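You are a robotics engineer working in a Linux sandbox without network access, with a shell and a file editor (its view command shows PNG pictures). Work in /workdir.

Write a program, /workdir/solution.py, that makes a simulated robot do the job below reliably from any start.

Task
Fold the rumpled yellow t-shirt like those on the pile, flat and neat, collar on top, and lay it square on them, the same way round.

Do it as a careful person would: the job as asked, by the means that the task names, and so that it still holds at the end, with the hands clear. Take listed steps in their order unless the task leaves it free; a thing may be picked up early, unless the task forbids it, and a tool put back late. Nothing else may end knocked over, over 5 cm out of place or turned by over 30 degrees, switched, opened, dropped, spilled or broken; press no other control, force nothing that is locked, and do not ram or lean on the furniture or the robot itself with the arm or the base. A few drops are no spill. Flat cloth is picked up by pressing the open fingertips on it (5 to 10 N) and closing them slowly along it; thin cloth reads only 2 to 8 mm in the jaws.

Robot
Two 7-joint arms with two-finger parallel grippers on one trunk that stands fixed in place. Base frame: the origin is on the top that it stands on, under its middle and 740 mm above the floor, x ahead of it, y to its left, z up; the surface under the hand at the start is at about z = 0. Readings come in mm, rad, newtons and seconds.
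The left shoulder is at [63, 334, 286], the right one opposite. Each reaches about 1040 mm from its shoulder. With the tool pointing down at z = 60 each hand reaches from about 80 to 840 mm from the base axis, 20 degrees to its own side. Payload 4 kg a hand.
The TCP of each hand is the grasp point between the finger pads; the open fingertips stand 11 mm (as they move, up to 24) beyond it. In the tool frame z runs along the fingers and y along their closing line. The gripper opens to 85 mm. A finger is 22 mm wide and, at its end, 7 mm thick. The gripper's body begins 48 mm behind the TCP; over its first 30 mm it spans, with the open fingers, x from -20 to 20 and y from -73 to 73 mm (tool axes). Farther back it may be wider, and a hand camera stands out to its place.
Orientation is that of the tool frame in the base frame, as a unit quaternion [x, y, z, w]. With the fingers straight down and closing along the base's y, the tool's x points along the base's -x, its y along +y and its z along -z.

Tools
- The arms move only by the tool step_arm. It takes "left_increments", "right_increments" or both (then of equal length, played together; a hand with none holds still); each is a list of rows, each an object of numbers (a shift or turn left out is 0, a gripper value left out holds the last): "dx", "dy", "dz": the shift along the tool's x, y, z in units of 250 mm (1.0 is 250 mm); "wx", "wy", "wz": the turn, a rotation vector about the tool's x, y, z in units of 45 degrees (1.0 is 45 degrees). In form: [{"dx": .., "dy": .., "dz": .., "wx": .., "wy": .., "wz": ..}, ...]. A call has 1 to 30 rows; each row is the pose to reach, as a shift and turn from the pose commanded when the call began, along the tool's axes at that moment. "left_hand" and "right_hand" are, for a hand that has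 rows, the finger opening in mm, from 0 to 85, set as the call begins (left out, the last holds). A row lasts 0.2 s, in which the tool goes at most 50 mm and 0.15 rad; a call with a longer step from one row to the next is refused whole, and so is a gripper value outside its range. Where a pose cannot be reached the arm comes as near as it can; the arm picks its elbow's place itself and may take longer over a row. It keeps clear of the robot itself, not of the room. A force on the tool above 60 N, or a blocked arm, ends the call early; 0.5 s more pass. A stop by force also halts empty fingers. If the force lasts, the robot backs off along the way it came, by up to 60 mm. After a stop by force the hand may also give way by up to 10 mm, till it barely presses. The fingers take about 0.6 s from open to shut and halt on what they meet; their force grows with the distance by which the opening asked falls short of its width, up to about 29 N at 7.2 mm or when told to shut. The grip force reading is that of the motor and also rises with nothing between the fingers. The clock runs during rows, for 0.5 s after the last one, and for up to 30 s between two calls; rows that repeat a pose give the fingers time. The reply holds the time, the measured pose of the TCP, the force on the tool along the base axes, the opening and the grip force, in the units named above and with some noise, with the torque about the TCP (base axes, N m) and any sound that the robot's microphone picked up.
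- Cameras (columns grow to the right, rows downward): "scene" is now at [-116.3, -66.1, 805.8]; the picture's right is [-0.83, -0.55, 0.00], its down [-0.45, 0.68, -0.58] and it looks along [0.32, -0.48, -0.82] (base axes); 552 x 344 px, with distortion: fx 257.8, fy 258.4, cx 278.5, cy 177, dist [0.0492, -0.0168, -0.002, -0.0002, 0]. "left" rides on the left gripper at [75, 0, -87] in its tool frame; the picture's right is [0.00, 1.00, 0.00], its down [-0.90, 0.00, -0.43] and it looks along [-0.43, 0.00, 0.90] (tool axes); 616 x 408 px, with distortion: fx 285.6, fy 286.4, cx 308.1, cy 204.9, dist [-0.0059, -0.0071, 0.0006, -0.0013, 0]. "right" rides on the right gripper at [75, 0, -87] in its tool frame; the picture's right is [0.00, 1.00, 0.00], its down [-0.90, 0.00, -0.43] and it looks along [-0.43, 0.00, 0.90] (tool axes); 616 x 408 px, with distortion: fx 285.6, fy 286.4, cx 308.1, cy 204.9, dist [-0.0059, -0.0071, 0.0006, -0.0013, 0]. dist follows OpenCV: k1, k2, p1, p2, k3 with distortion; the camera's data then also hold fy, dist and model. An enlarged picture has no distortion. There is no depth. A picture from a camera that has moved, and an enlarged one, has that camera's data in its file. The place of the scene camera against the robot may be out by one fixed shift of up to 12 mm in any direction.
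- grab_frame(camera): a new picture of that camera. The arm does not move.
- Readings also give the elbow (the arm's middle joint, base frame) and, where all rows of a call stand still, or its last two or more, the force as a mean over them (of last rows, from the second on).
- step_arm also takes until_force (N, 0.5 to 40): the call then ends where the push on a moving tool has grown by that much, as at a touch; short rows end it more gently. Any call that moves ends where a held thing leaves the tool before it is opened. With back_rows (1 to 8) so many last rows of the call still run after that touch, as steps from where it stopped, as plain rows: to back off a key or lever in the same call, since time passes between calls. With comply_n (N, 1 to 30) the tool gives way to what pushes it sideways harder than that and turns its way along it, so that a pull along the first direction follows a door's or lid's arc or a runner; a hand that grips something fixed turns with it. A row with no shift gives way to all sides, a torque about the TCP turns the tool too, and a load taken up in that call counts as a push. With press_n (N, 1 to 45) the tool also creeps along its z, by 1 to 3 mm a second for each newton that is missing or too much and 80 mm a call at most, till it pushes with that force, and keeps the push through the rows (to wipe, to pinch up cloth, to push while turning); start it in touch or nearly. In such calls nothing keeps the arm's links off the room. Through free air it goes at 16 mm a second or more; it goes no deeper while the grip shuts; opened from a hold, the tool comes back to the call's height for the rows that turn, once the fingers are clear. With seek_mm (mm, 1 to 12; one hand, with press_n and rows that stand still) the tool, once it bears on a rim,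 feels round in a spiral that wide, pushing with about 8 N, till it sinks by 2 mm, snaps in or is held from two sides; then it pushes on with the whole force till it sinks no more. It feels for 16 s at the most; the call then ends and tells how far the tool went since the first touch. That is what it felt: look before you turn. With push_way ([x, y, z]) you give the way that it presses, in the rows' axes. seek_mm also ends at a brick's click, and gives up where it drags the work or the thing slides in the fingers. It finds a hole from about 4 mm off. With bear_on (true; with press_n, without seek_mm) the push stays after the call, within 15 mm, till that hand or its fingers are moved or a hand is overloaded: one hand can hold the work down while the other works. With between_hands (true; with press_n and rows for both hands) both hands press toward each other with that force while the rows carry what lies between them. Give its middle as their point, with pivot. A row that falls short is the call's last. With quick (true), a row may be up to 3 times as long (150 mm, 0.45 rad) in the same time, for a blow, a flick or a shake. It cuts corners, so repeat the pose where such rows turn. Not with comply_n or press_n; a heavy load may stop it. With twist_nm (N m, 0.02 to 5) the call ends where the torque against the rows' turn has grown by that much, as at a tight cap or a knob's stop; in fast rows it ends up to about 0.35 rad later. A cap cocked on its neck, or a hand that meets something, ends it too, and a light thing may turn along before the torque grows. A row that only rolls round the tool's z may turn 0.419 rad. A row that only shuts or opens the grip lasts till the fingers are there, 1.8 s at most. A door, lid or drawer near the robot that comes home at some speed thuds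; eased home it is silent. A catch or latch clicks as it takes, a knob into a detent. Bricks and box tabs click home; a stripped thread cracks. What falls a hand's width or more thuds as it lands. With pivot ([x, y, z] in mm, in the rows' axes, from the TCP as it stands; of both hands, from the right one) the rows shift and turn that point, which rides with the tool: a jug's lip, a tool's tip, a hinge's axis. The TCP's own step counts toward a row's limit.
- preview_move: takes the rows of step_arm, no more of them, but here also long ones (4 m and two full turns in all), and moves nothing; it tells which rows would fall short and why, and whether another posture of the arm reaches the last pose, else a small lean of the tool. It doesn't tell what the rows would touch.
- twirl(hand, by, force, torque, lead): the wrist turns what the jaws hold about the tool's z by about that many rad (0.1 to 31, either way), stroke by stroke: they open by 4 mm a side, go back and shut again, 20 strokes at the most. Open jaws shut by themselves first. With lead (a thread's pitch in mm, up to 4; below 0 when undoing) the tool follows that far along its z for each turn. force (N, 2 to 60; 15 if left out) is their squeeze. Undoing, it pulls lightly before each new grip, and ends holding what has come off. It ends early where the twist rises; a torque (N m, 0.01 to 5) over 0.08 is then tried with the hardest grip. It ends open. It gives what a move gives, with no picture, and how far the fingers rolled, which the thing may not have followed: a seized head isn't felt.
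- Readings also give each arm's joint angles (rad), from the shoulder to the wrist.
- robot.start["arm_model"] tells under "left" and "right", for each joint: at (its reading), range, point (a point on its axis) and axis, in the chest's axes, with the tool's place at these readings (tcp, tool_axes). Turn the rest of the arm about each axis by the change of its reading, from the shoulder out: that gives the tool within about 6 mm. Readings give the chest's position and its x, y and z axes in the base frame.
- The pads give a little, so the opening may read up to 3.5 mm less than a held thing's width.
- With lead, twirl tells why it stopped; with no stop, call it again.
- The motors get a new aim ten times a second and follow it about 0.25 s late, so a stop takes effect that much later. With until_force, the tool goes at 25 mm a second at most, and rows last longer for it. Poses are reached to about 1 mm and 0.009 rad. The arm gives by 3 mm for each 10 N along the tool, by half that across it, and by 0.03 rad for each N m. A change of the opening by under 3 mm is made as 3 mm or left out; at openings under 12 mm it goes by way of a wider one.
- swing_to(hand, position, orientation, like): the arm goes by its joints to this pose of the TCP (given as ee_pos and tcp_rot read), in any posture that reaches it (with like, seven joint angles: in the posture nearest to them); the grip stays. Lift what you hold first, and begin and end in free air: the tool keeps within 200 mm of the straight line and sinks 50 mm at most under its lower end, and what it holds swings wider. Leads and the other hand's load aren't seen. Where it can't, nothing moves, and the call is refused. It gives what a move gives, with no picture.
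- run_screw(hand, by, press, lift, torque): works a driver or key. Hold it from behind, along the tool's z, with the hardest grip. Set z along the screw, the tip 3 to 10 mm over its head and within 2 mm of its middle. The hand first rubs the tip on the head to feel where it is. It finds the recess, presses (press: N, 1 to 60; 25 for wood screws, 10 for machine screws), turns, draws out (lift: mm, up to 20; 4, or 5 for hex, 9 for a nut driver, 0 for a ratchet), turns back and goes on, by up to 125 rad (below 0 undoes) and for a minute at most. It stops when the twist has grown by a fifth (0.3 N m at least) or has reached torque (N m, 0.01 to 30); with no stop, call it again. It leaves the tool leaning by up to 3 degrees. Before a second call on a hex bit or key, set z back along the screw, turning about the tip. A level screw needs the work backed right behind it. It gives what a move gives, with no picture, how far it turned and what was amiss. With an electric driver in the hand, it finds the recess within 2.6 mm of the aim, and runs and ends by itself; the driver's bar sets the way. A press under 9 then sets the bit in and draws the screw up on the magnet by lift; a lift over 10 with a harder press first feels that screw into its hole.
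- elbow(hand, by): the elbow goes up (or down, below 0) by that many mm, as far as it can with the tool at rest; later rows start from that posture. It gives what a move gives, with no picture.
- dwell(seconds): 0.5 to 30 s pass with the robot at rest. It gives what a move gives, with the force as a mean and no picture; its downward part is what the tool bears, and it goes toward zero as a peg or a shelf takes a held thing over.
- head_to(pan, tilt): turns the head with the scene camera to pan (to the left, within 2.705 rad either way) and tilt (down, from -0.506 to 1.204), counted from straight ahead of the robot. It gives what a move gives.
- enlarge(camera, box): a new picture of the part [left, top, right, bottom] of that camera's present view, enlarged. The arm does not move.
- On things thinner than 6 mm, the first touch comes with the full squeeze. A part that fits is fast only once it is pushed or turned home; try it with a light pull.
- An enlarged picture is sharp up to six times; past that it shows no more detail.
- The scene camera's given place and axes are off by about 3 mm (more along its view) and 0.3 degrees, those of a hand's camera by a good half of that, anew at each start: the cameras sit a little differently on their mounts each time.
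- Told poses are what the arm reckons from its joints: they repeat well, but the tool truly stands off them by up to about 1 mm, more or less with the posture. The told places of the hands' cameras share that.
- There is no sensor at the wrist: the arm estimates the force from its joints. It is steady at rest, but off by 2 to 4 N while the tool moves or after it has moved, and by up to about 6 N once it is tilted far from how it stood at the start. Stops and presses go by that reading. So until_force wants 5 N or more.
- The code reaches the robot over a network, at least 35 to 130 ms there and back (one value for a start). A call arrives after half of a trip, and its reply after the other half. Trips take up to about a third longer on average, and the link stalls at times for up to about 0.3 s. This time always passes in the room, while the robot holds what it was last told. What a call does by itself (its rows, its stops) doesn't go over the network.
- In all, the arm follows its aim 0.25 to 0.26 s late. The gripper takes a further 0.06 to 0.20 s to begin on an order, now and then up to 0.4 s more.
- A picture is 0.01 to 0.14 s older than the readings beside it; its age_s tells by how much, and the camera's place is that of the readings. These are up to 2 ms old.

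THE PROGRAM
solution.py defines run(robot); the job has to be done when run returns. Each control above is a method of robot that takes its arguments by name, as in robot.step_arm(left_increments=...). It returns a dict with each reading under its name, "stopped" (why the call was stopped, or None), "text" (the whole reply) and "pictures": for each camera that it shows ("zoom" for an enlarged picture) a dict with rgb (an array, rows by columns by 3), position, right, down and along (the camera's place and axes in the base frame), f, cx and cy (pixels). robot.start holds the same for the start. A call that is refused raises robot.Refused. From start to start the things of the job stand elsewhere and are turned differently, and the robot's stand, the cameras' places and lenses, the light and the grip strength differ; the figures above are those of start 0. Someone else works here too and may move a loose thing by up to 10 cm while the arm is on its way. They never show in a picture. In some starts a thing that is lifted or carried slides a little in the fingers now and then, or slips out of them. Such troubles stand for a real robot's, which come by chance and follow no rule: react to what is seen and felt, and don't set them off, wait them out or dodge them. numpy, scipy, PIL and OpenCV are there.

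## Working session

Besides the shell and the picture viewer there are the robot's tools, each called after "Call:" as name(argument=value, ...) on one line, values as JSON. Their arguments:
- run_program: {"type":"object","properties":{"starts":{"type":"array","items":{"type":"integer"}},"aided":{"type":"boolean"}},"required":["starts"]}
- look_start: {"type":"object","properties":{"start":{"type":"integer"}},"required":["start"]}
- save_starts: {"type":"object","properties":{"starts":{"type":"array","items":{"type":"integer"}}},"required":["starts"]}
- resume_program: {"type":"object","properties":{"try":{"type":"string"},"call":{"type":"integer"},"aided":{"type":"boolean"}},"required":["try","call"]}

Start 0 reads:
time: 0.0
left_ee_pos: [541.4, -49.1, 288.8]
left_tcp_rot: [0.0, 1.0, 0.0, 0.0]
left_ft_force: [0.0, 0.0, 0.0]
left_moment: [0.0, 0.0, 0.0]
left_width: 85.1
left_gripper_force: 0.0
left_joint angles: [0.686, 0.787, 0.063, 0.733, -0.045, 1.621, 2.496]
left_elbow: [294.1, 145.1, 582.0]
right_ee_pos: [378.3, -500.5, 355.5]
right_tcp_rot: [-0.001, 1.0, -0.001, 0.0]
right_ft_force: [0.0, 0.0, 0.0]
right_moment: [0.0, 0.0, 0.0]
right_width: 85.1
right_gripper_force: 0.0
right_joint angles: [-0.005, 0.117, 0.564, 1.592, -0.061, 1.45, -2.567]
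right_elbow: [113.0, -337.1, 703.0]
chest position: [-0.1, -0.0, 285.8]
chest axes: [[1.0, 0.0, 0.0], [0.0, 1.0, 0.0], [0.0, 0.0, 1.0]]
head pan, tilt: [-0.988, 0.956]
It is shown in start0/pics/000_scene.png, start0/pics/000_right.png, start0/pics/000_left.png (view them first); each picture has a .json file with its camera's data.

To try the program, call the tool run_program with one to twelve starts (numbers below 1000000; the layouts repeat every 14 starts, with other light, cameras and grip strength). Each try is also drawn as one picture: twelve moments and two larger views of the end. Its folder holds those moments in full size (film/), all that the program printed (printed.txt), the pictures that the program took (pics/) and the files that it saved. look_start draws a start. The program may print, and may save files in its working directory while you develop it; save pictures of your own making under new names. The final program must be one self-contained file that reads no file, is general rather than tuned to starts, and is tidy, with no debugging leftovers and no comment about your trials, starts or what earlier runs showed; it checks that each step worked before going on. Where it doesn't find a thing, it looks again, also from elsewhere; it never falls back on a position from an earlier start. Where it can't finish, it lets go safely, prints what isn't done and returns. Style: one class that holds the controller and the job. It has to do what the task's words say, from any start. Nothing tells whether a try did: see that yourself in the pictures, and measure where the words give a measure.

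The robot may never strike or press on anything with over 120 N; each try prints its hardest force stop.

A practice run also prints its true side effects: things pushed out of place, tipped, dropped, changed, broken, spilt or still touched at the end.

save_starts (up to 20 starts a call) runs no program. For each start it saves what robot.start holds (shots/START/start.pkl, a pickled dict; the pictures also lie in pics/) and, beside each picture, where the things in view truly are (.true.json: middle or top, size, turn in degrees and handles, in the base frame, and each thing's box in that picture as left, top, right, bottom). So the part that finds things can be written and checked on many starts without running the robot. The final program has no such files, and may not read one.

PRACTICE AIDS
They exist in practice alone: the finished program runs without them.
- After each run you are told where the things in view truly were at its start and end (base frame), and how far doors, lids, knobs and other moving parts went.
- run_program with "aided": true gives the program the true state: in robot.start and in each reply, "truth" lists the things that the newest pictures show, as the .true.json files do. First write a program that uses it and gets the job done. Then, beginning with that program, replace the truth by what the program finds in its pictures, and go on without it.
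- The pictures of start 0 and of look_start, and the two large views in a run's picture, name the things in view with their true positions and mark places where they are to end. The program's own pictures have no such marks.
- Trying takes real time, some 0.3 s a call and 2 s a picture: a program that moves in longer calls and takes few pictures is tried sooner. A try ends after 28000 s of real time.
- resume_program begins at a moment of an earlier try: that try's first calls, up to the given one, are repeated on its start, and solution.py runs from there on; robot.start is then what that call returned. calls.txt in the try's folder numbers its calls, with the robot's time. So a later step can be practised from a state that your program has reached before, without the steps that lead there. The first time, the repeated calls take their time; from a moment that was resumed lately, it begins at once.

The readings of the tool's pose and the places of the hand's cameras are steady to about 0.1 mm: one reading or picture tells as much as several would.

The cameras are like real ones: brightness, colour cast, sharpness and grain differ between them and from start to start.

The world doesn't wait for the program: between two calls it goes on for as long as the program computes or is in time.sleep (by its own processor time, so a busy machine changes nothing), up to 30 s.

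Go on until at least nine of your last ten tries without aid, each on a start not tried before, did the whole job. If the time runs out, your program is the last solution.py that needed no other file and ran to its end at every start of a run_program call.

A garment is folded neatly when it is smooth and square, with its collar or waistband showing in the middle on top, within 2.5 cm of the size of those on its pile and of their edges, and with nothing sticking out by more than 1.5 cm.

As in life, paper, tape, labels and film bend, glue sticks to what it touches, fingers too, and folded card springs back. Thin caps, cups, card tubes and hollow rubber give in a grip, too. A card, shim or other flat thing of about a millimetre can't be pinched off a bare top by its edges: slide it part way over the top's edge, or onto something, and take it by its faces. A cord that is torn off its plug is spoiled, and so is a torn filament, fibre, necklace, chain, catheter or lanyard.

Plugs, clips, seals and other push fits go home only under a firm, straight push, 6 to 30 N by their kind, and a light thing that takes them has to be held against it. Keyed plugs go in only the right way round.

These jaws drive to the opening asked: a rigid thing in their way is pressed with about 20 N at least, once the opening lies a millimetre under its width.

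```bash
cd /workdir; ls -laR . | head -50; cat start0/pics/*.json; nproc; free -g; python3 -V; pip list 2>/dev/null
```

```text
.:
total 16
drwxr-xr-x  4 agent agent 4096 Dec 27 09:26 .
drwxr-xr-x 22 root  root  4096 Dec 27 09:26 ..
drwxr-xr-x  2 agent agent 4096 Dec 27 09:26 pics
drwxr-xr-x  3 agent agent 4096 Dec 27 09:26 start0

./pics:
total 8
drwxr-xr-x 2 agent agent 4096 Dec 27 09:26 .
drwxr-xr-x 4 agent agent 4096 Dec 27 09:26 ..

./start0:
total 12
drwxr-xr-x 3 agent agent 4096 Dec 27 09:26 .
drwxr-xr-x 4 agent agent 4096 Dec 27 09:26 ..
drwxr-xr-x 2 agent agent 4096 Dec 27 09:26 pics

./start0/pics:
total 1036
drwxr-xr-x 2 agent agent   4096 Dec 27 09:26 .
drwxr-xr-x 3 agent agent   4096 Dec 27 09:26 ..
-rw-r--r-- 1 agent agent    274 Jan  1  1970 000_left.json
-rw-r--r-- 1 agent agent 332418 Jan  1  1970 000_left.png
-rw-r--r-- 1 agent agent    275 Jan  1  1970 000_right.json
-rw-r--r-- 1 agent agent 373114 Jan  1  1970 000_right.png
-rw-r--r-- 1 agent agent    276 Jan  1  1970 000_scene.json
-rw-r--r-- 1 agent agent 325245 Jan  1  1970 000_scene.png
{"position": [466.1, -49.0, 376.2], "right": [-0.0006, 1.0, -0.0012], "down": [0.9026, 0.0011, 0.4305], "along": [0.4305, -0.0009, -0.9026], "f": 285.6, "cx": 308.1, "cy": 204.9, "fy": 286.4, "dist": [-0.0059, -0.0071, 0.0006, -0.0013, 0], "model": "radial", "age_s": 0.049}{"position": [304.0, -501.3, 443.0], "right": [-0.0011, 1.0, -0.0018], "down": [0.9032, 0.0018, 0.4292], "along": [0.4292, -0.0011, -0.9032], "f": 285.6, "cx": 308.1, "cy": 204.9, "fy": 286.4, "dist": [-0.0059, -0.0071, 0.0006, -0.0013, 0], "model": "radial", "age_s": 0.032}{"position": [-116.3, -66.1, 805.8], "right": [-0.8345, -0.5511, 0.0], "down": [-0.4505, 0.6822, -0.5759], "along": [0.3174, -0.4806, -0.8175], "f": 257.8, "cx": 278.5, "cy":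 177.0, "fy": 258.4, "dist": [0.0492, -0.0168, -0.002, -0.0002, 0], "model": "radial", "age_s": 0.023}2
               total        used        free      shared  buff/cache   available
Mem:               3           0           3           0           0           3
Swap:              0           0           0
Python 3.13.15
```

View /workdir/start0/pics/000_scene.png

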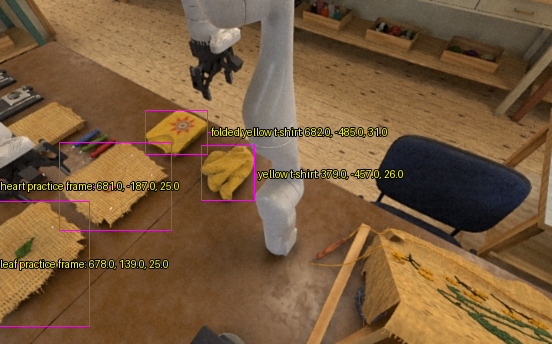

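View /workdir/start0/pics/000_left.png

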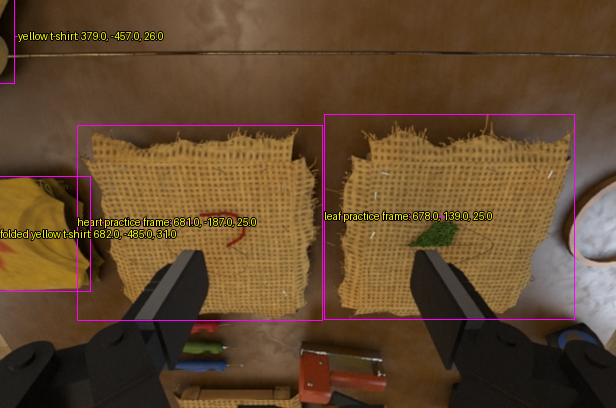

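View /workdir/start0/pics/000_right.png

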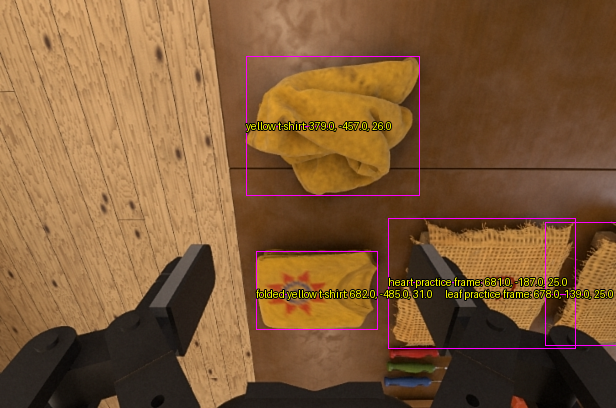

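Call:
save_starts(starts=[0,1,2,3,4,5,6,7,8,9,10,11,12,13])

```text
shots/0: start.pkl, pics/000_scene.true.json, pics/000_right.true.json, pics/000_left.true.json
shots/1: start.pkl, pics/000_scene.true.json, pics/000_right.true.json, pics/000_left.true.json
shots/2: start.pkl, pics/000_scene.true.json, pics/000_right.true.json, pics/000_left.true.json
shots/3: start.pkl, pics/000_scene.true.json, pics/000_right.true.json, pics/000_left.true.json
shots/4: start.pkl, pics/000_scene.true.json, pics/000_right.true.json, pics/000_left.true.json
shots/5: start.pkl, pics/000_scene.true.json, pics/000_right.true.json, pics/000_left.true.json
shots/6: start.pkl, pics/000_scene.true.json, pics/000_right.true.json, pics/000_left.true.json
shots/7: start.pkl, pics/000_scene.true.json, pics/000_right.true.json, pics/000_left.true.json
shots/8: start.pkl, pics/000_scene.true.json, pics/000_right.true.json, pics/000_left.true.json
shots/9: start.pkl, pics/000_scene.true.json, pics/000_right.true.json, pics/000_left.true.json
shots/10: start.pkl, pics/000_scene.true.json, pics/000_right.true.json, pics/000_left.true.json
shots/11: start.pkl, pics/000_scene.true.json, pics/000_right.true.json, pics/000_left.true.json
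shots/12: start.pkl, pics/000_scene.true.json, pics/000_right.true.json, pics/000_left.true.json
shots/13: start.pkl, pics/000_scene.true.json, pics/000_right.true.json, pics/000_left.true.json
```

Call:
look_start(start=1)

```text
time: 0.0
left_ee_pos: [457.9, -40.5, 364.9]
left_tcp_rot: [0.0, 1.0, 0.0, 0.0]
left_ft_force: [0.0, 0.0, 0.0]
left_moment: [0.0, 0.0, 0.0]
left_width: 85.2
left_gripper_force: 0.1
left_joint angles: [0.642, 0.597, -0.241, 0.862, 0.136, 1.695, 2.314]
left_elbow: [252.1, 192.8, 635.1]
right_ee_pos: [371.8, -570.0, 321.6]
right_tcp_rot: [0.0, 1.0, 0.0, 0.0]
right_ft_force: [0.0, 0.0, 0.0]
right_moment: [0.0, 0.0, 0.0]
right_width: 85.2
right_gripper_force: 0.2
right_joint angles: [-0.382, 0.206, 0.347, 1.588, -0.07, 1.361, -2.405]
right_elbow: [140.0, -368.1, 697.0]
chest position: [-0.1, -0.2, 285.9]
chest axes: [[1.0, 0.0, 0.0], [0.0, 1.0, 0.0], [0.0, 0.0, 1.0]]
head pan, tilt: [-0.442, 1.093]
pictures: runs/002_start1/pics/000_scene.png, runs/002_start1/pics/000_right.png, runs/002_start1/pics/000_left.png
```

```bash
cd /workdir; cat shots/0/pics/000_right.true.json; echo; cat shots/0/pics/000_scene.true.json; echo; python3 -c "
import pickle
s=pickle.load(open('shots/0/start.pkl','rb'))
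for k,v in s.items():
    if k!='pictures': print(k, v)
for k,v in s['pictures'].items(): print(k, {a:(b if a!='rgb' else b.shape) for a,b in v.items()})
"
python3 -c "
import numpy, scipy, cv2, PIL; print(numpy.__version__, scipy.__version__, cv2.__version__, PIL.__version__)"; which gcc g++ cc; python3 -c "import matplotlib"; python3 -c "import numba"; python3 -c "import mujoco"
```

```text
{"time_s": 0.0, "things": [{"name": "yellow t-shirt", "centre": [379.0, -457.0, 26.0], "corners": [[289.0, -357.0, 7.0], [335.0, -563.0, 8.0], [487.0, -503.0, 5.0], [455.0, -390.0, 23.0]], "top_z": 73.0, "own_corners": [[362.0, -449.0, 1.0], [391.0, -510.0, 1.0], [409.0, -547.0, 5.0], [321.0, -378.0, 1.0]], "lies_open": 0.24, "neck": [369.0, -572.0, 1.0], "box": [246, 56, 419, 195]}, {"name": "heart practice frame", "centre": [681.0, -187.0, 25.0], "size": [284.0, 292.0, 50.0], "yaw": 90.0, "tilt": 0, "foot_top_z": [0.0, 50.0], "box": [388, 218, 575, 348]}, {"name": "leaf practice frame", "centre": [678.0, 139.0, 25.0], "size": [286.0, 290.0, 50.0], "yaw": 90.0, "tilt": 0, "foot_top_z": [0.0, 50.0], "box": [545, 222, 625, 345]}, {"name": "folded yellow t-shirt", "centre": [682.0, -485.0, 31.0], "size": [189.0, 229.0, 21.0], "yaw": 1.0, "tilt": 0, "foot_top_z": [21.0, 42.0], "box": [256, 251, 377, 329]}]}
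{"time_s": 0.0, "things": [{"name": "yellow t-shirt", "centre": [379.0, -457.0, 26.0], "corners": [[289.0, -357.0, 7.0], [335.0, -563.0, 8.0], [487.0, -503.0, 5.0], [455.0, -390.0, 23.0]], "top_z": 73.0, "own_corners": [[362.0, -449.0, 1.0], [391.0, -510.0, 1.0], [409.0, -547.0, 5.0], [321.0, -378.0, 1.0]], "lies_open": 0.24, "neck": [369.0, -572.0, 1.0], "box": [201, 145, 254, 200]}, {"name": "heart practice frame", "centre": [681.0, -187.0, 25.0], "size": [284.0, 292.0, 50.0], "yaw": 90.0, "tilt": 0, "foot_top_z": [0.0, 50.0], "box": [59, 142, 171, 230]}, {"name": "leaf practice frame", "centre": [678.0, 139.0, 25.0], "size": [286.0, 290.0, 50.0], "yaw": 90.0, "tilt": 0, "foot_top_z": [0.0, 50.0], "box": [-8, 201, 89, 326]}, {"name": "folded yellow t-shirt", "centre": [682.0, -485.0, 31.0], "size": [189.0, 229.0, 21.0], "yaw": 1.0, "tilt": 0, "foot_top_z": [21.0, 42.0], "box": [145, 110, 207, 154]}]}
stopped None
text time: 0.0
left_ee_pos: [541.4, -49.1, 288.8]
left_tcp_rot: [0.0, 1.0, 0.0, 0.0]
left_ft_force: [0.0, 0.0, 0.0]
left_moment: [0.0, 0.0, 0.0]
left_width: 85.1
left_gripper_force: 0.0
left_joint angles: [0.686, 0.787, 0.063, 0.733, -0.045, 1.621, 2.496]
left_elbow: [294.1, 145.1, 582.0]
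right_ee_pos: [378.3, -500.5, 355.5]
right_tcp_rot: [-0.001, 1.0, -0.001, 0.0]
right_ft_force: [0.0, 0.0, 0.0]
right_moment: [0.0, 0.0, 0.0]
right_width: 85.1
right_gripper_force: 0.0
right_joint angles: [-0.005, 0.117, 0.564, 1.592, -0.061, 1.45, -2.567]
right_elbow: [113.0, -337.1, 703.0]
chest position: [-0.1, -0.0, 285.8]
chest axes: [[1.0, 0.0, 0.0], [0.0, 1.0, 0.0], [0.0, 0.0, 1.0]]
head pan, tilt: [-0.988, 0.956]
time 0.0
left_ee_pos [541.4, -49.1, 288.8]
left_tcp_rot [0.0, 1.0, 0.0, 0.0]
left_ft_force [0.0, 0.0, 0.0]
left_moment [0.0, 0.0, 0.0]
left_width 85.1
left_gripper_force 0.0
left_joint angles [0.686, 0.787, 0.063, 0.733, -0.045, 1.621, 2.496]
left_elbow [294.1, 145.1, 582.0]
right_ee_pos [378.3, -500.5, 355.5]
right_tcp_rot [-0.001, 1.0, -0.001, 0.0]
right_ft_force [0.0, 0.0, 0.0]
right_moment [0.0, 0.0, 0.0]
right_width 85.1
right_gripper_force 0.0
right_joint angles [-0.005, 0.117, 0.564, 1.592, -0.061, 1.45, -2.567]
right_elbow [113.0, -337.1, 703.0]
chest position [-0.1, -0.0, 285.8]
chest axes [[1.0, 0.0, 0.0], [0.0, 1.0, 0.0], [0.0, 0.0, 1.0]]
head pan, tilt [-0.988, 0.956]
arm_model {'left': {'at': [0.68661, 0.78732, 0.06283, 0.73374, -0.04468, 1.62089, 2.49652], 'range': [[-3.05433, 3.05433], [-2.19911, 2.19911], [-3.05433, 3.05433], [0.03491, 2.53073], [-3.05433, 3.05433], [-2.04204, 2.04204], [-3.05433, 3.05433]], 'point': [[60.0, 330.0, -128.3], [63.4, 334.2, 0.0], [182.7, 244.6, 148.5], [294.2, 145.0, 296.7], [456.8, 14.8, 307.0], [541.2, -48.9, 312.3], [541.2, -49.1, 144.9]], 'axis': [[0.0, 0.0, -1.0], [0.634, 0.7734, 0.0], [0.5479, -0.4492, 0.7057], [0.5984, 0.7999, 0.0445], [0.7984, -0.6001, 0.0507], [0.6008, 0.7994, -0.0001], [0.0004, -0.0004, -1.0]], 'slides': [False, False, False, False, False, False, False], 'tcp': [541.2, -49.2, 2.8],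 'tool_axes': [[-1.0, -0.0005, -0.0004], [-0.0005, 1.0, -0.0004], [0.0004, -0.0004, -1.0]]}, 'right': {'at': [-0.00471, 0.11729, 0.56392, 1.59209, -0.06196, 1.45054, -2.56738], 'range': [[-3.05433, 3.05433], [-2.19911, 2.19911], [-3.05433, 3.05433], [0.03491, 2.53073], [-3.05433, 3.05433], [-2.04204, 2.04204], [-3.05433, 3.05433]], 'point': [[60.0, -330.0, -128.3], [60.0, -335.4, 0.0], [84.6, -341.9, 209.0], [112.6, -336.6, 417.5], [289.9, -443.4, 392.1], [378.3, -500.3, 379.3], [378.3, -500.3, 211.9]], 'axis': [[0.0, 0.0, 1.0], [0.0047, 1.0, 0.0], [-0.1171, 0.0005, -0.9931], [0.5348, 0.8427, -0.0626], [-0.8341, 0.5383, 0.1201], [0.5421, 0.8403, -0.0012], [0.0007, 0.001, 1.0]], 'slides': [False, False, False, False, False, False, False], 'tcp': [378.2, -500.5, 69.8], 'tool_axes': [[-1.0, -0.0013, 0.0007], [-0.0013, 1.0, -0.001], [-0.0007, -0.001, -1.0]]}}
scene {'position': array([-116.3,  -66.1,  805.8]), 'right': array([-0.8345, -0.5511,  0.    ]), 'down': array([-0.4505,  0.6822, -0.5759]), 'along': array([ 0.3174, -0.4806, -0.8175]), 'f': 257.8, 'cx': 278.5, 'cy': 177.0, 'fy': 258.4, 'dist': array([ 0.0492, -0.0168, -0.002 , -0.0002,  0.    ]), 'model': 'radial', 'age_s': 0.023, 'rgb': (344, 552, 3)}
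right {'position': array([ 304. , -501.3,  443. ]), 'right': array([-0.0011,  1.    , -0.0018]), 'down': array([0.9032, 0.0018, 0.4292]), 'along': array([ 0.4292, -0.0011, -0.9032]), 'f': 285.6, 'cx': 308.1, 'cy': 204.9, 'fy': 286.4, 'dist': array([-0.0059, -0.0071,  0.0006, -0.0013,  0.    ]), 'model': 'radial', 'age_s': 0.032, 'rgb': (408, 616, 3)}
left {'position': array([466.1, -49. , 376.2]), 'right': array([-6.0e-04,  1.0e+00, -1.2e-03]), 'down': array([0.9026, 0.0011, 0.4305]), 'along': array([ 4.305e-01, -9.000e-04, -9.026e-01]), 'f': 285.6, 'cx': 308.1, 'cy': 204.9, 'fy': 286.4, 'dist': array([-0.0059, -0.0071,  0.0006, -0.0013,  0.    ]), 'model': 'radial', 'age_s': 0.049, 'rgb': (408, 616, 3)}
2.3.5 1.16.1 4.12.0 12.3.0which: no gcc in (/usr/local/sbin:/usr/local/bin:/usr/sbin:/usr/bin:/sbin:/bin)
which: no g++ in (/usr/local/sbin:/usr/local/bin:/usr/sbin:/usr/bin:/sbin:/bin)
which: no cc in (/usr/local/sbin:/usr/local/bin:/usr/sbin:/usr/bin:/sbin:/bin)
Traceback (most recent call last):
  File "<string>", line 1, in <module>
    import matplotlib
ModuleNotFoundError: No module named 'matplotlib'
Traceback (most recent call last):
  File "<string>", line 1, in <module>
    import numba
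ModuleNotFoundError: No module named 'numba'
```

```bash
cd /workdir; mkdir -p v; python3 -c "
from PIL import Image
import json
for part,rng in enumerate([range(0,4),range(4,8),range(8,11),range(11,14)]):
    W=Image.new('RGB',(552+616*2,408*len(rng)))
    for i,s in enumerate(rng):
        x=0
        for c in ['scene','right','left']:
            im=Image.open(f'shots/{s}/pics/000_{c}.png'); W.paste(im,(x,i*408)); x+=im.width
    W.save(f'v/starts{part}.png')
for s in range(14):
    d={}
    for c in ['scene','right','left']:
        t=json.load(open(f'shots/{s}/pics/000_{c}.true.json'))
        t=t if isinstance(t,list) else t.get('things',t)
        for o in t: d[o['name']]={k:v for k,v in o.items() if k not in('box','name')}
    print(s)
    for k,v in d.items(): print('   ',k,v)
"
```

```text
0
    yellow t-shirt {'centre': [379.0, -457.0, 26.0], 'corners': [[289.0, -357.0, 7.0], [335.0, -563.0, 8.0], [487.0, -503.0, 5.0], [455.0, -390.0, 23.0]], 'top_z': 73.0, 'own_corners': [[362.0, -449.0, 1.0], [391.0, -510.0, 1.0], [409.0, -547.0, 5.0], [321.0, -378.0, 1.0]], 'lies_open': 0.24, 'neck': [369.0, -572.0, 1.0]}
    heart practice frame {'centre': [681.0, -187.0, 25.0], 'size': [284.0, 292.0, 50.0], 'yaw': 90.0, 'tilt': 0, 'foot_top_z': [0.0, 50.0]}
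    leaf practice frame {'centre': [678.0, 139.0, 25.0], 'size': [286.0, 290.0, 50.0], 'yaw': 90.0, 'tilt': 0, 'foot_top_z': [0.0, 50.0]}
    folded yellow t-shirt {'centre': [682.0, -485.0, 31.0], 'size': [189.0, 229.0, 21.0], 'yaw': 1.0, 'tilt': 0, 'foot_top_z': [21.0, 42.0]}
1
    yellow t-shirt {'centre': [396.0, -374.0, 26.0], 'corners': [[294.0, -287.0, 7.0], [366.0, -485.0, 8.0], [509.0, -406.0, 5.0], [456.0, -293.0, 31.0]], 'top_z': 73.0, 'own_corners': [[378.0, -368.0, 1.0], [414.0, -424.0, 1.0], [438.0, -460.0, 5.0], [327.0, -303.0, 1.0]], 'lies_open': 0.24, 'neck': [401.0, -489.0, 1.0]}
    heart practice frame {'centre': [681.0, -187.0, 25.0], 'size': [284.0, 292.0, 50.0], 'yaw': 90.0, 'tilt': 0, 'foot_top_z': [0.0, 50.0]}
    leaf practice frame {'centre': [678.0, 139.0, 25.0], 'size': [286.0, 290.0, 50.0], 'yaw': 90.0, 'tilt': 0, 'foot_top_z': [0.0, 50.0]}
    folded yellow t-shirt {'centre': [682.0, -485.0, 31.0], 'size': [189.0, 229.0, 21.0], 'yaw': 1.0, 'tilt': 0, 'foot_top_z': [21.0, 42.0]}
2
    yellow t-shirt {'centre': [574.0, 393.0, 26.0], 'corners': [[482.0, 294.0, 7.0], [683.0, 358.0, 8.0], [611.0, 504.0, 5.0], [496.0, 456.0, 31.0]], 'top_z': 73.0, 'own_corners': [[567.0, 375.0, 1.0], [625.0, 408.0, 1.0], [661.0, 430.0, 5.0], [500.0, 327.0, 1.0]], 'lies_open': 0.24, 'neck': [689.0, 392.0, 1.0]}
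    heart practice frame {'centre': [387.0, 681.0, 25.0], 'size': [284.0, 292.0, 50.0], 'yaw': 180.0, 'tilt': 0, 'foot_top_z': [0.0, 50.0]}
    maple punch needle {'centre': [581.0, -86.0, 11.0], 'size': [143.0, 22.0, 22.0], 'yaw': 155.0, 'tilt': 0, 'foot_top_z': [0.0, 22.0]}
    folded yellow t-shirt {'centre': [674.0, 689.0, 10.0], 'size': [189.0, 229.0, 21.0], 'yaw': 89.0, 'tilt': 0, 'foot_top_z': [-2.0, 22.0]}
    yarn ball {'centre': [505.0, -252.0, 34.0], 'size': [98.0, 76.0, 68.0], 'yaw': -150.0, 'tilt': 0, 'foot_top_z': [0.0, 68.0]}
3
    yellow t-shirt {'centre': [583.0, 387.0, 26.0], 'corners': [[494.0, 286.0, 7.0], [693.0, 356.0, 8.0], [616.0, 500.0, 5.0], [503.0, 448.0, 31.0]], 'top_z': 73.0, 'own_corners': [[577.0, 369.0, 1.0], [634.0, 405.0, 1.0], [669.0, 428.0, 5.0], [511.0, 319.0, 1.0]], 'lies_open': 0.24, 'neck': [698.0, 391.0, 1.0]}
    maple punch needle {'centre': [581.0, -86.0, 11.0], 'size': [143.0, 22.0, 22.0], 'yaw': 155.0, 'tilt': 0, 'foot_top_z': [0.0, 22.0]}
    heart practice frame {'centre': [387.0, 681.0, 25.0], 'size': [284.0, 292.0, 50.0], 'yaw': -180.0, 'tilt': 0, 'foot_top_z': [0.0, 50.0]}
    yarn ball {'centre': [505.0, -252.0, 34.0], 'size': [98.0, 76.0, 68.0], 'yaw': -150.0, 'tilt': 0, 'foot_top_z': [0.0, 68.0]}
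4
    yellow t-shirt {'centre': [324.0, -465.0, 26.0], 'corners': [[235.0, -364.0, 7.0], [278.0, -570.0, 8.0], [430.0, -513.0, 5.0], [394.0, -394.0, 31.0]], 'top_z': 73.0, 'own_corners': [[307.0, -457.0, 1.0], [334.0, -518.0, 1.0], [352.0, -556.0, 5.0], [266.0, -385.0, 1.0]], 'lies_open': 0.24, 'neck': [311.0, -580.0, 1.0]}
    heart practice frame {'centre': [581.0, -187.0, 25.0], 'size': [284.0, 292.0, 50.0], 'yaw': 90.0, 'tilt': 0, 'foot_top_z': [0.0, 50.0]}
    leaf practice frame {'centre': [578.0, 139.0, 25.0], 'size': [286.0, 290.0, 50.0], 'yaw': 90.0, 'tilt': 0, 'foot_top_z': [0.0, 50.0]}
    folded yellow t-shirt {'centre': [589.0, -474.0, 10.0], 'size': [189.0, 229.0, 21.0], 'yaw': -1.0, 'tilt': 0, 'foot_top_z': [-2.0, 22.0]}
5
    yellow t-shirt {'centre': [610.0, 389.0, 26.0], 'corners': [[507.0, 302.0, 7.0], [715.0, 341.0, 8.0], [660.0, 495.0, 5.0], [540.0, 461.0, 31.0]], 'top_z': 73.0, 'own_corners': [[601.0, 372.0, 1.0], [663.0, 398.0, 1.0], [701.0, 415.0, 5.0], [529.0, 332.0, 1.0]], 'lies_open': 0.24, 'neck': [725.0, 374.0, 1.0]}
    heart practice frame {'centre': [387.0, 681.0, 25.0], 'size': [284.0, 292.0, 50.0], 'yaw': 180.0, 'tilt': 0, 'foot_top_z': [0.0, 50.0]}
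    maple punch needle {'centre': [581.0, -86.0, 11.0], 'size': [143.0, 22.0, 22.0], 'yaw': 155.0, 'tilt': 0, 'foot_top_z': [0.0, 22.0]}
    yarn ball {'centre': [505.0, -252.0, 34.0], 'size': [98.0, 76.0, 68.0], 'yaw': -150.0, 'tilt': 0, 'foot_top_z': [0.0, 68.0]}
    folded yellow t-shirt {'centre': [685.0, 681.0, 31.0], 'size': [189.0, 229.0, 21.0], 'yaw': 91.0, 'tilt': 0, 'foot_top_z': [21.0, 42.0]}
6
    yellow t-shirt {'centre': [377.0, -485.0, 26.0], 'corners': [[250.0, -442.0, 7.0], [390.0, -599.0, 8.0], [493.0, -473.0, 5.0], [403.0, -388.0, 31.0]], 'top_z': 73.0, 'own_corners': [[358.0, -486.0, 1.0], [412.0, -525.0, 1.0], [447.0, -549.0, 5.0], [287.0, -445.0, 1.0]], 'lies_open': 0.24, 'neck': [424.0, -590.0, 1.0]}
    folded yellow t-shirt {'centre': [689.0, -474.0, 10.0], 'size': [189.0, 229.0, 21.0], 'yaw': -1.0, 'tilt': 0, 'foot_top_z': [-2.0, 22.0]}
    heart practice frame {'centre': [681.0, -187.0, 25.0], 'size': [284.0, 292.0, 50.0], 'yaw': 90.0, 'tilt': 0, 'foot_top_z': [0.0, 50.0]}
    leaf practice frame {'centre': [678.0, 139.0, 25.0], 'size': [286.0, 290.0, 50.0], 'yaw': 90.0, 'tilt': 0, 'foot_top_z': [0.0, 50.0]}
7
    yellow t-shirt {'centre': [597.0, 374.0, 26.0], 'corners': [[518.0, 264.0, 7.0], [710.0, 353.0, 8.0], [619.0, 489.0, 5.0], [511.0, 426.0, 31.0]], 'top_z': 73.0, 'own_corners': [[593.0, 355.0, 1.0], [646.0, 396.0, 1.0], [679.0, 422.0, 5.0], [532.0, 299.0, 1.0]], 'lies_open': 0.24, 'neck': [711.0, 388.0, 1.0]}
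    heart practice frame {'centre': [337.0, 681.0, 25.0], 'size': [284.0, 292.0, 50.0], 'yaw': 180.0, 'tilt': 0, 'foot_top_z': [0.0, 50.0]}
    maple punch needle {'centre': [531.0, -86.0, 11.0], 'size': [143.0, 22.0, 22.0], 'yaw': 155.0, 'tilt': 0, 'foot_top_z': [0.0, 22.0]}
    yarn ball {'centre': [455.0, -252.0, 34.0], 'size': [98.0, 76.0, 68.0], 'yaw': -150.0, 'tilt': 0, 'foot_top_z': [0.0, 68.0]}
    folded yellow t-shirt {'centre': [624.0, 689.0, 10.0], 'size': [189.0, 229.0, 21.0], 'yaw': 89.0, 'tilt': 0, 'foot_top_z': [-2.0, 22.0]}
8
    yellow t-shirt {'centre': [404.0, -424.0, 26.0], 'corners': [[306.0, -332.0, 7.0], [369.0, -533.0, 8.0], [515.0, -460.0, 5.0], [467.0, -346.0, 31.0]], 'top_z': 73.0, 'own_corners': [[386.0, -417.0, 1.0], [420.0, -475.0, 1.0], [442.0, -511.0, 5.0], [339.0, -350.0, 1.0]], 'lies_open': 0.24, 'neck': [404.0, -539.0, 1.0]}
    heart practice frame {'centre': [681.0, -186.0, 25.0], 'size': [284.0, 292.0, 50.0], 'yaw': 90.0, 'tilt': 0, 'foot_top_z': [0.0, 50.0]}
    folded yellow t-shirt {'centre': [689.0, -474.0, 10.0], 'size': [189.0, 229.0, 21.0], 'yaw': -1.0, 'tilt': 0, 'foot_top_z': [-2.0, 22.0]}
    leaf practice frame {'centre': [678.0, 140.0, 25.0], 'size': [286.0, 290.0, 50.0], 'yaw': 90.0, 'tilt': 0, 'foot_top_z': [0.0, 50.0]}
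9
    yellow t-shirt {'centre': [397.0, -469.0, 26.0], 'corners': [[336.0, -566.0, 8.0], [496.0, -533.0, 5.0], [479.0, -410.0, 31.0], [326.0, -355.0, 7.0]], 'top_z': 73.0, 'own_corners': [[382.0, -458.0, 1.0], [400.0, -523.0, 1.0], [411.0, -563.0, 5.0], [353.0, -381.0, 1.0]], 'lies_open': 0.23, 'neck': [368.0, -580.0, 1.0]}
    folded yellow t-shirt {'centre': [689.0, -474.0, 10.0], 'size': [189.0, 229.0, 21.0], 'yaw': -1.0, 'tilt': 0, 'foot_top_z': [-2.0, 22.0]}
    heart practice frame {'centre': [681.0, -186.0, 25.0], 'size': [284.0, 292.0, 50.0], 'yaw': 90.0, 'tilt': 0, 'foot_top_z': [0.0, 50.0]}
10
    yellow t-shirt {'centre': [366.0, -445.0, 26.0], 'corners': [[240.0, -396.0, 7.0], [374.0, -559.0, 8.0], [482.0, -437.0, 5.0], [403.0, -350.0, 23.0]], 'top_z': 73.0, 'own_corners': [[347.0, -445.0, 1.0], [399.0, -486.0, 1.0], [433.0, -511.0, 5.0], [277.0, -400.0, 1.0]], 'lies_open': 0.24, 'neck': [408.0, -551.0, 1.0]}
    leaf practice frame {'centre': [678.0, 140.0, 25.0], 'size': [286.0, 290.0, 50.0], 'yaw': 90.0, 'tilt': 0, 'foot_top_z': [0.0, 50.0]}
    heart practice frame {'centre': [681.0, -186.0, 25.0], 'size': [284.0, 292.0, 50.0], 'yaw': 90.0, 'tilt': 0, 'foot_top_z': [0.0, 50.0]}
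    folded yellow t-shirt {'centre': [682.0, -485.0, 31.0], 'size': [189.0, 229.0, 21.0], 'yaw': 1.0, 'tilt': 0, 'foot_top_z': [21.0, 42.0]}
11
    yellow t-shirt {'centre': [505.0, -504.0, 26.0], 'corners': [[405.0, -414.0, 7.0], [472.0, -614.0, 8.0], [617.0, -538.0, 5.0], [566.0, -424.0, 31.0]], 'top_z': 73.0, 'own_corners': [[487.0, -497.0, 1.0], [522.0, -554.0, 1.0], [544.0, -590.0, 5.0], [438.0, -431.0, 1.0]], 'lies_open': 0.24, 'neck': [507.0, -619.0, 1.0]}
    folded yellow t-shirt {'centre': [782.0, -584.0, 31.0], 'size': [189.0, 229.0, 21.0], 'yaw': 1.0, 'tilt': 0, 'foot_top_z': [21.0, 42.0]}
12
    yellow t-shirt {'centre': [396.0, -466.0, 26.0], 'corners': [[319.0, -355.0, 7.0], [338.0, -565.0, 8.0], [497.0, -525.0, 5.0], [474.0, -403.0, 31.0]], 'top_z': 73.0, 'own_corners': [[380.0, -455.0, 1.0], [400.0, -519.0, 1.0], [414.0, -559.0, 5.0], [347.0, -379.0, 1.0]], 'lies_open': 0.23, 'neck': [371.0, -578.0, 1.0]}
    heart practice frame {'centre': [681.0, -186.0, 25.0], 'size': [284.0, 292.0, 50.0], 'yaw': 90.0, 'tilt': 0, 'foot_top_z': [0.0, 50.0]}
    folded yellow t-shirt {'centre': [689.0, -474.0, 10.0], 'size': [189.0, 229.0, 21.0], 'yaw': -1.0, 'tilt': 0, 'foot_top_z': [-2.0, 22.0]}
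    leaf practice frame {'centre': [678.0, 140.0, 25.0], 'size': [286.0, 290.0, 50.0], 'yaw': 90.0, 'tilt': 0, 'foot_top_z': [0.0, 50.0]}
13
    yellow t-shirt {'centre': [583.0, 379.0, 26.0], 'corners': [[677.0, 313.0, 8.0], [650.0, 474.0, 5.0], [533.0, 467.0, 23.0], [466.0, 312.0, 7.0]], 'top_z': 73.0, 'own_corners': [[571.0, 364.0, 1.0], [636.0, 379.0, 1.0], [677.0, 389.0, 5.0], [493.0, 338.0, 1.0]], 'lies_open': 0.24, 'neck': [692.0, 344.0, 1.0]}
    heart practice frame {'centre': [387.0, 681.0, 25.0], 'size': [284.0, 292.0, 50.0], 'yaw': 180.0, 'tilt': 0, 'foot_top_z': [0.0, 50.0]}
    maple punch needle {'centre': [581.0, -86.0, 11.0], 'size': [143.0, 22.0, 22.0], 'yaw': 155.0, 'tilt': 0, 'foot_top_z': [0.0, 22.0]}
    yarn ball {'centre': [505.0, -252.0, 34.0], 'size': [98.0, 76.0, 68.0], 'yaw': -150.0, 'tilt': 0, 'foot_top_z': [0.0, 68.0]}
```

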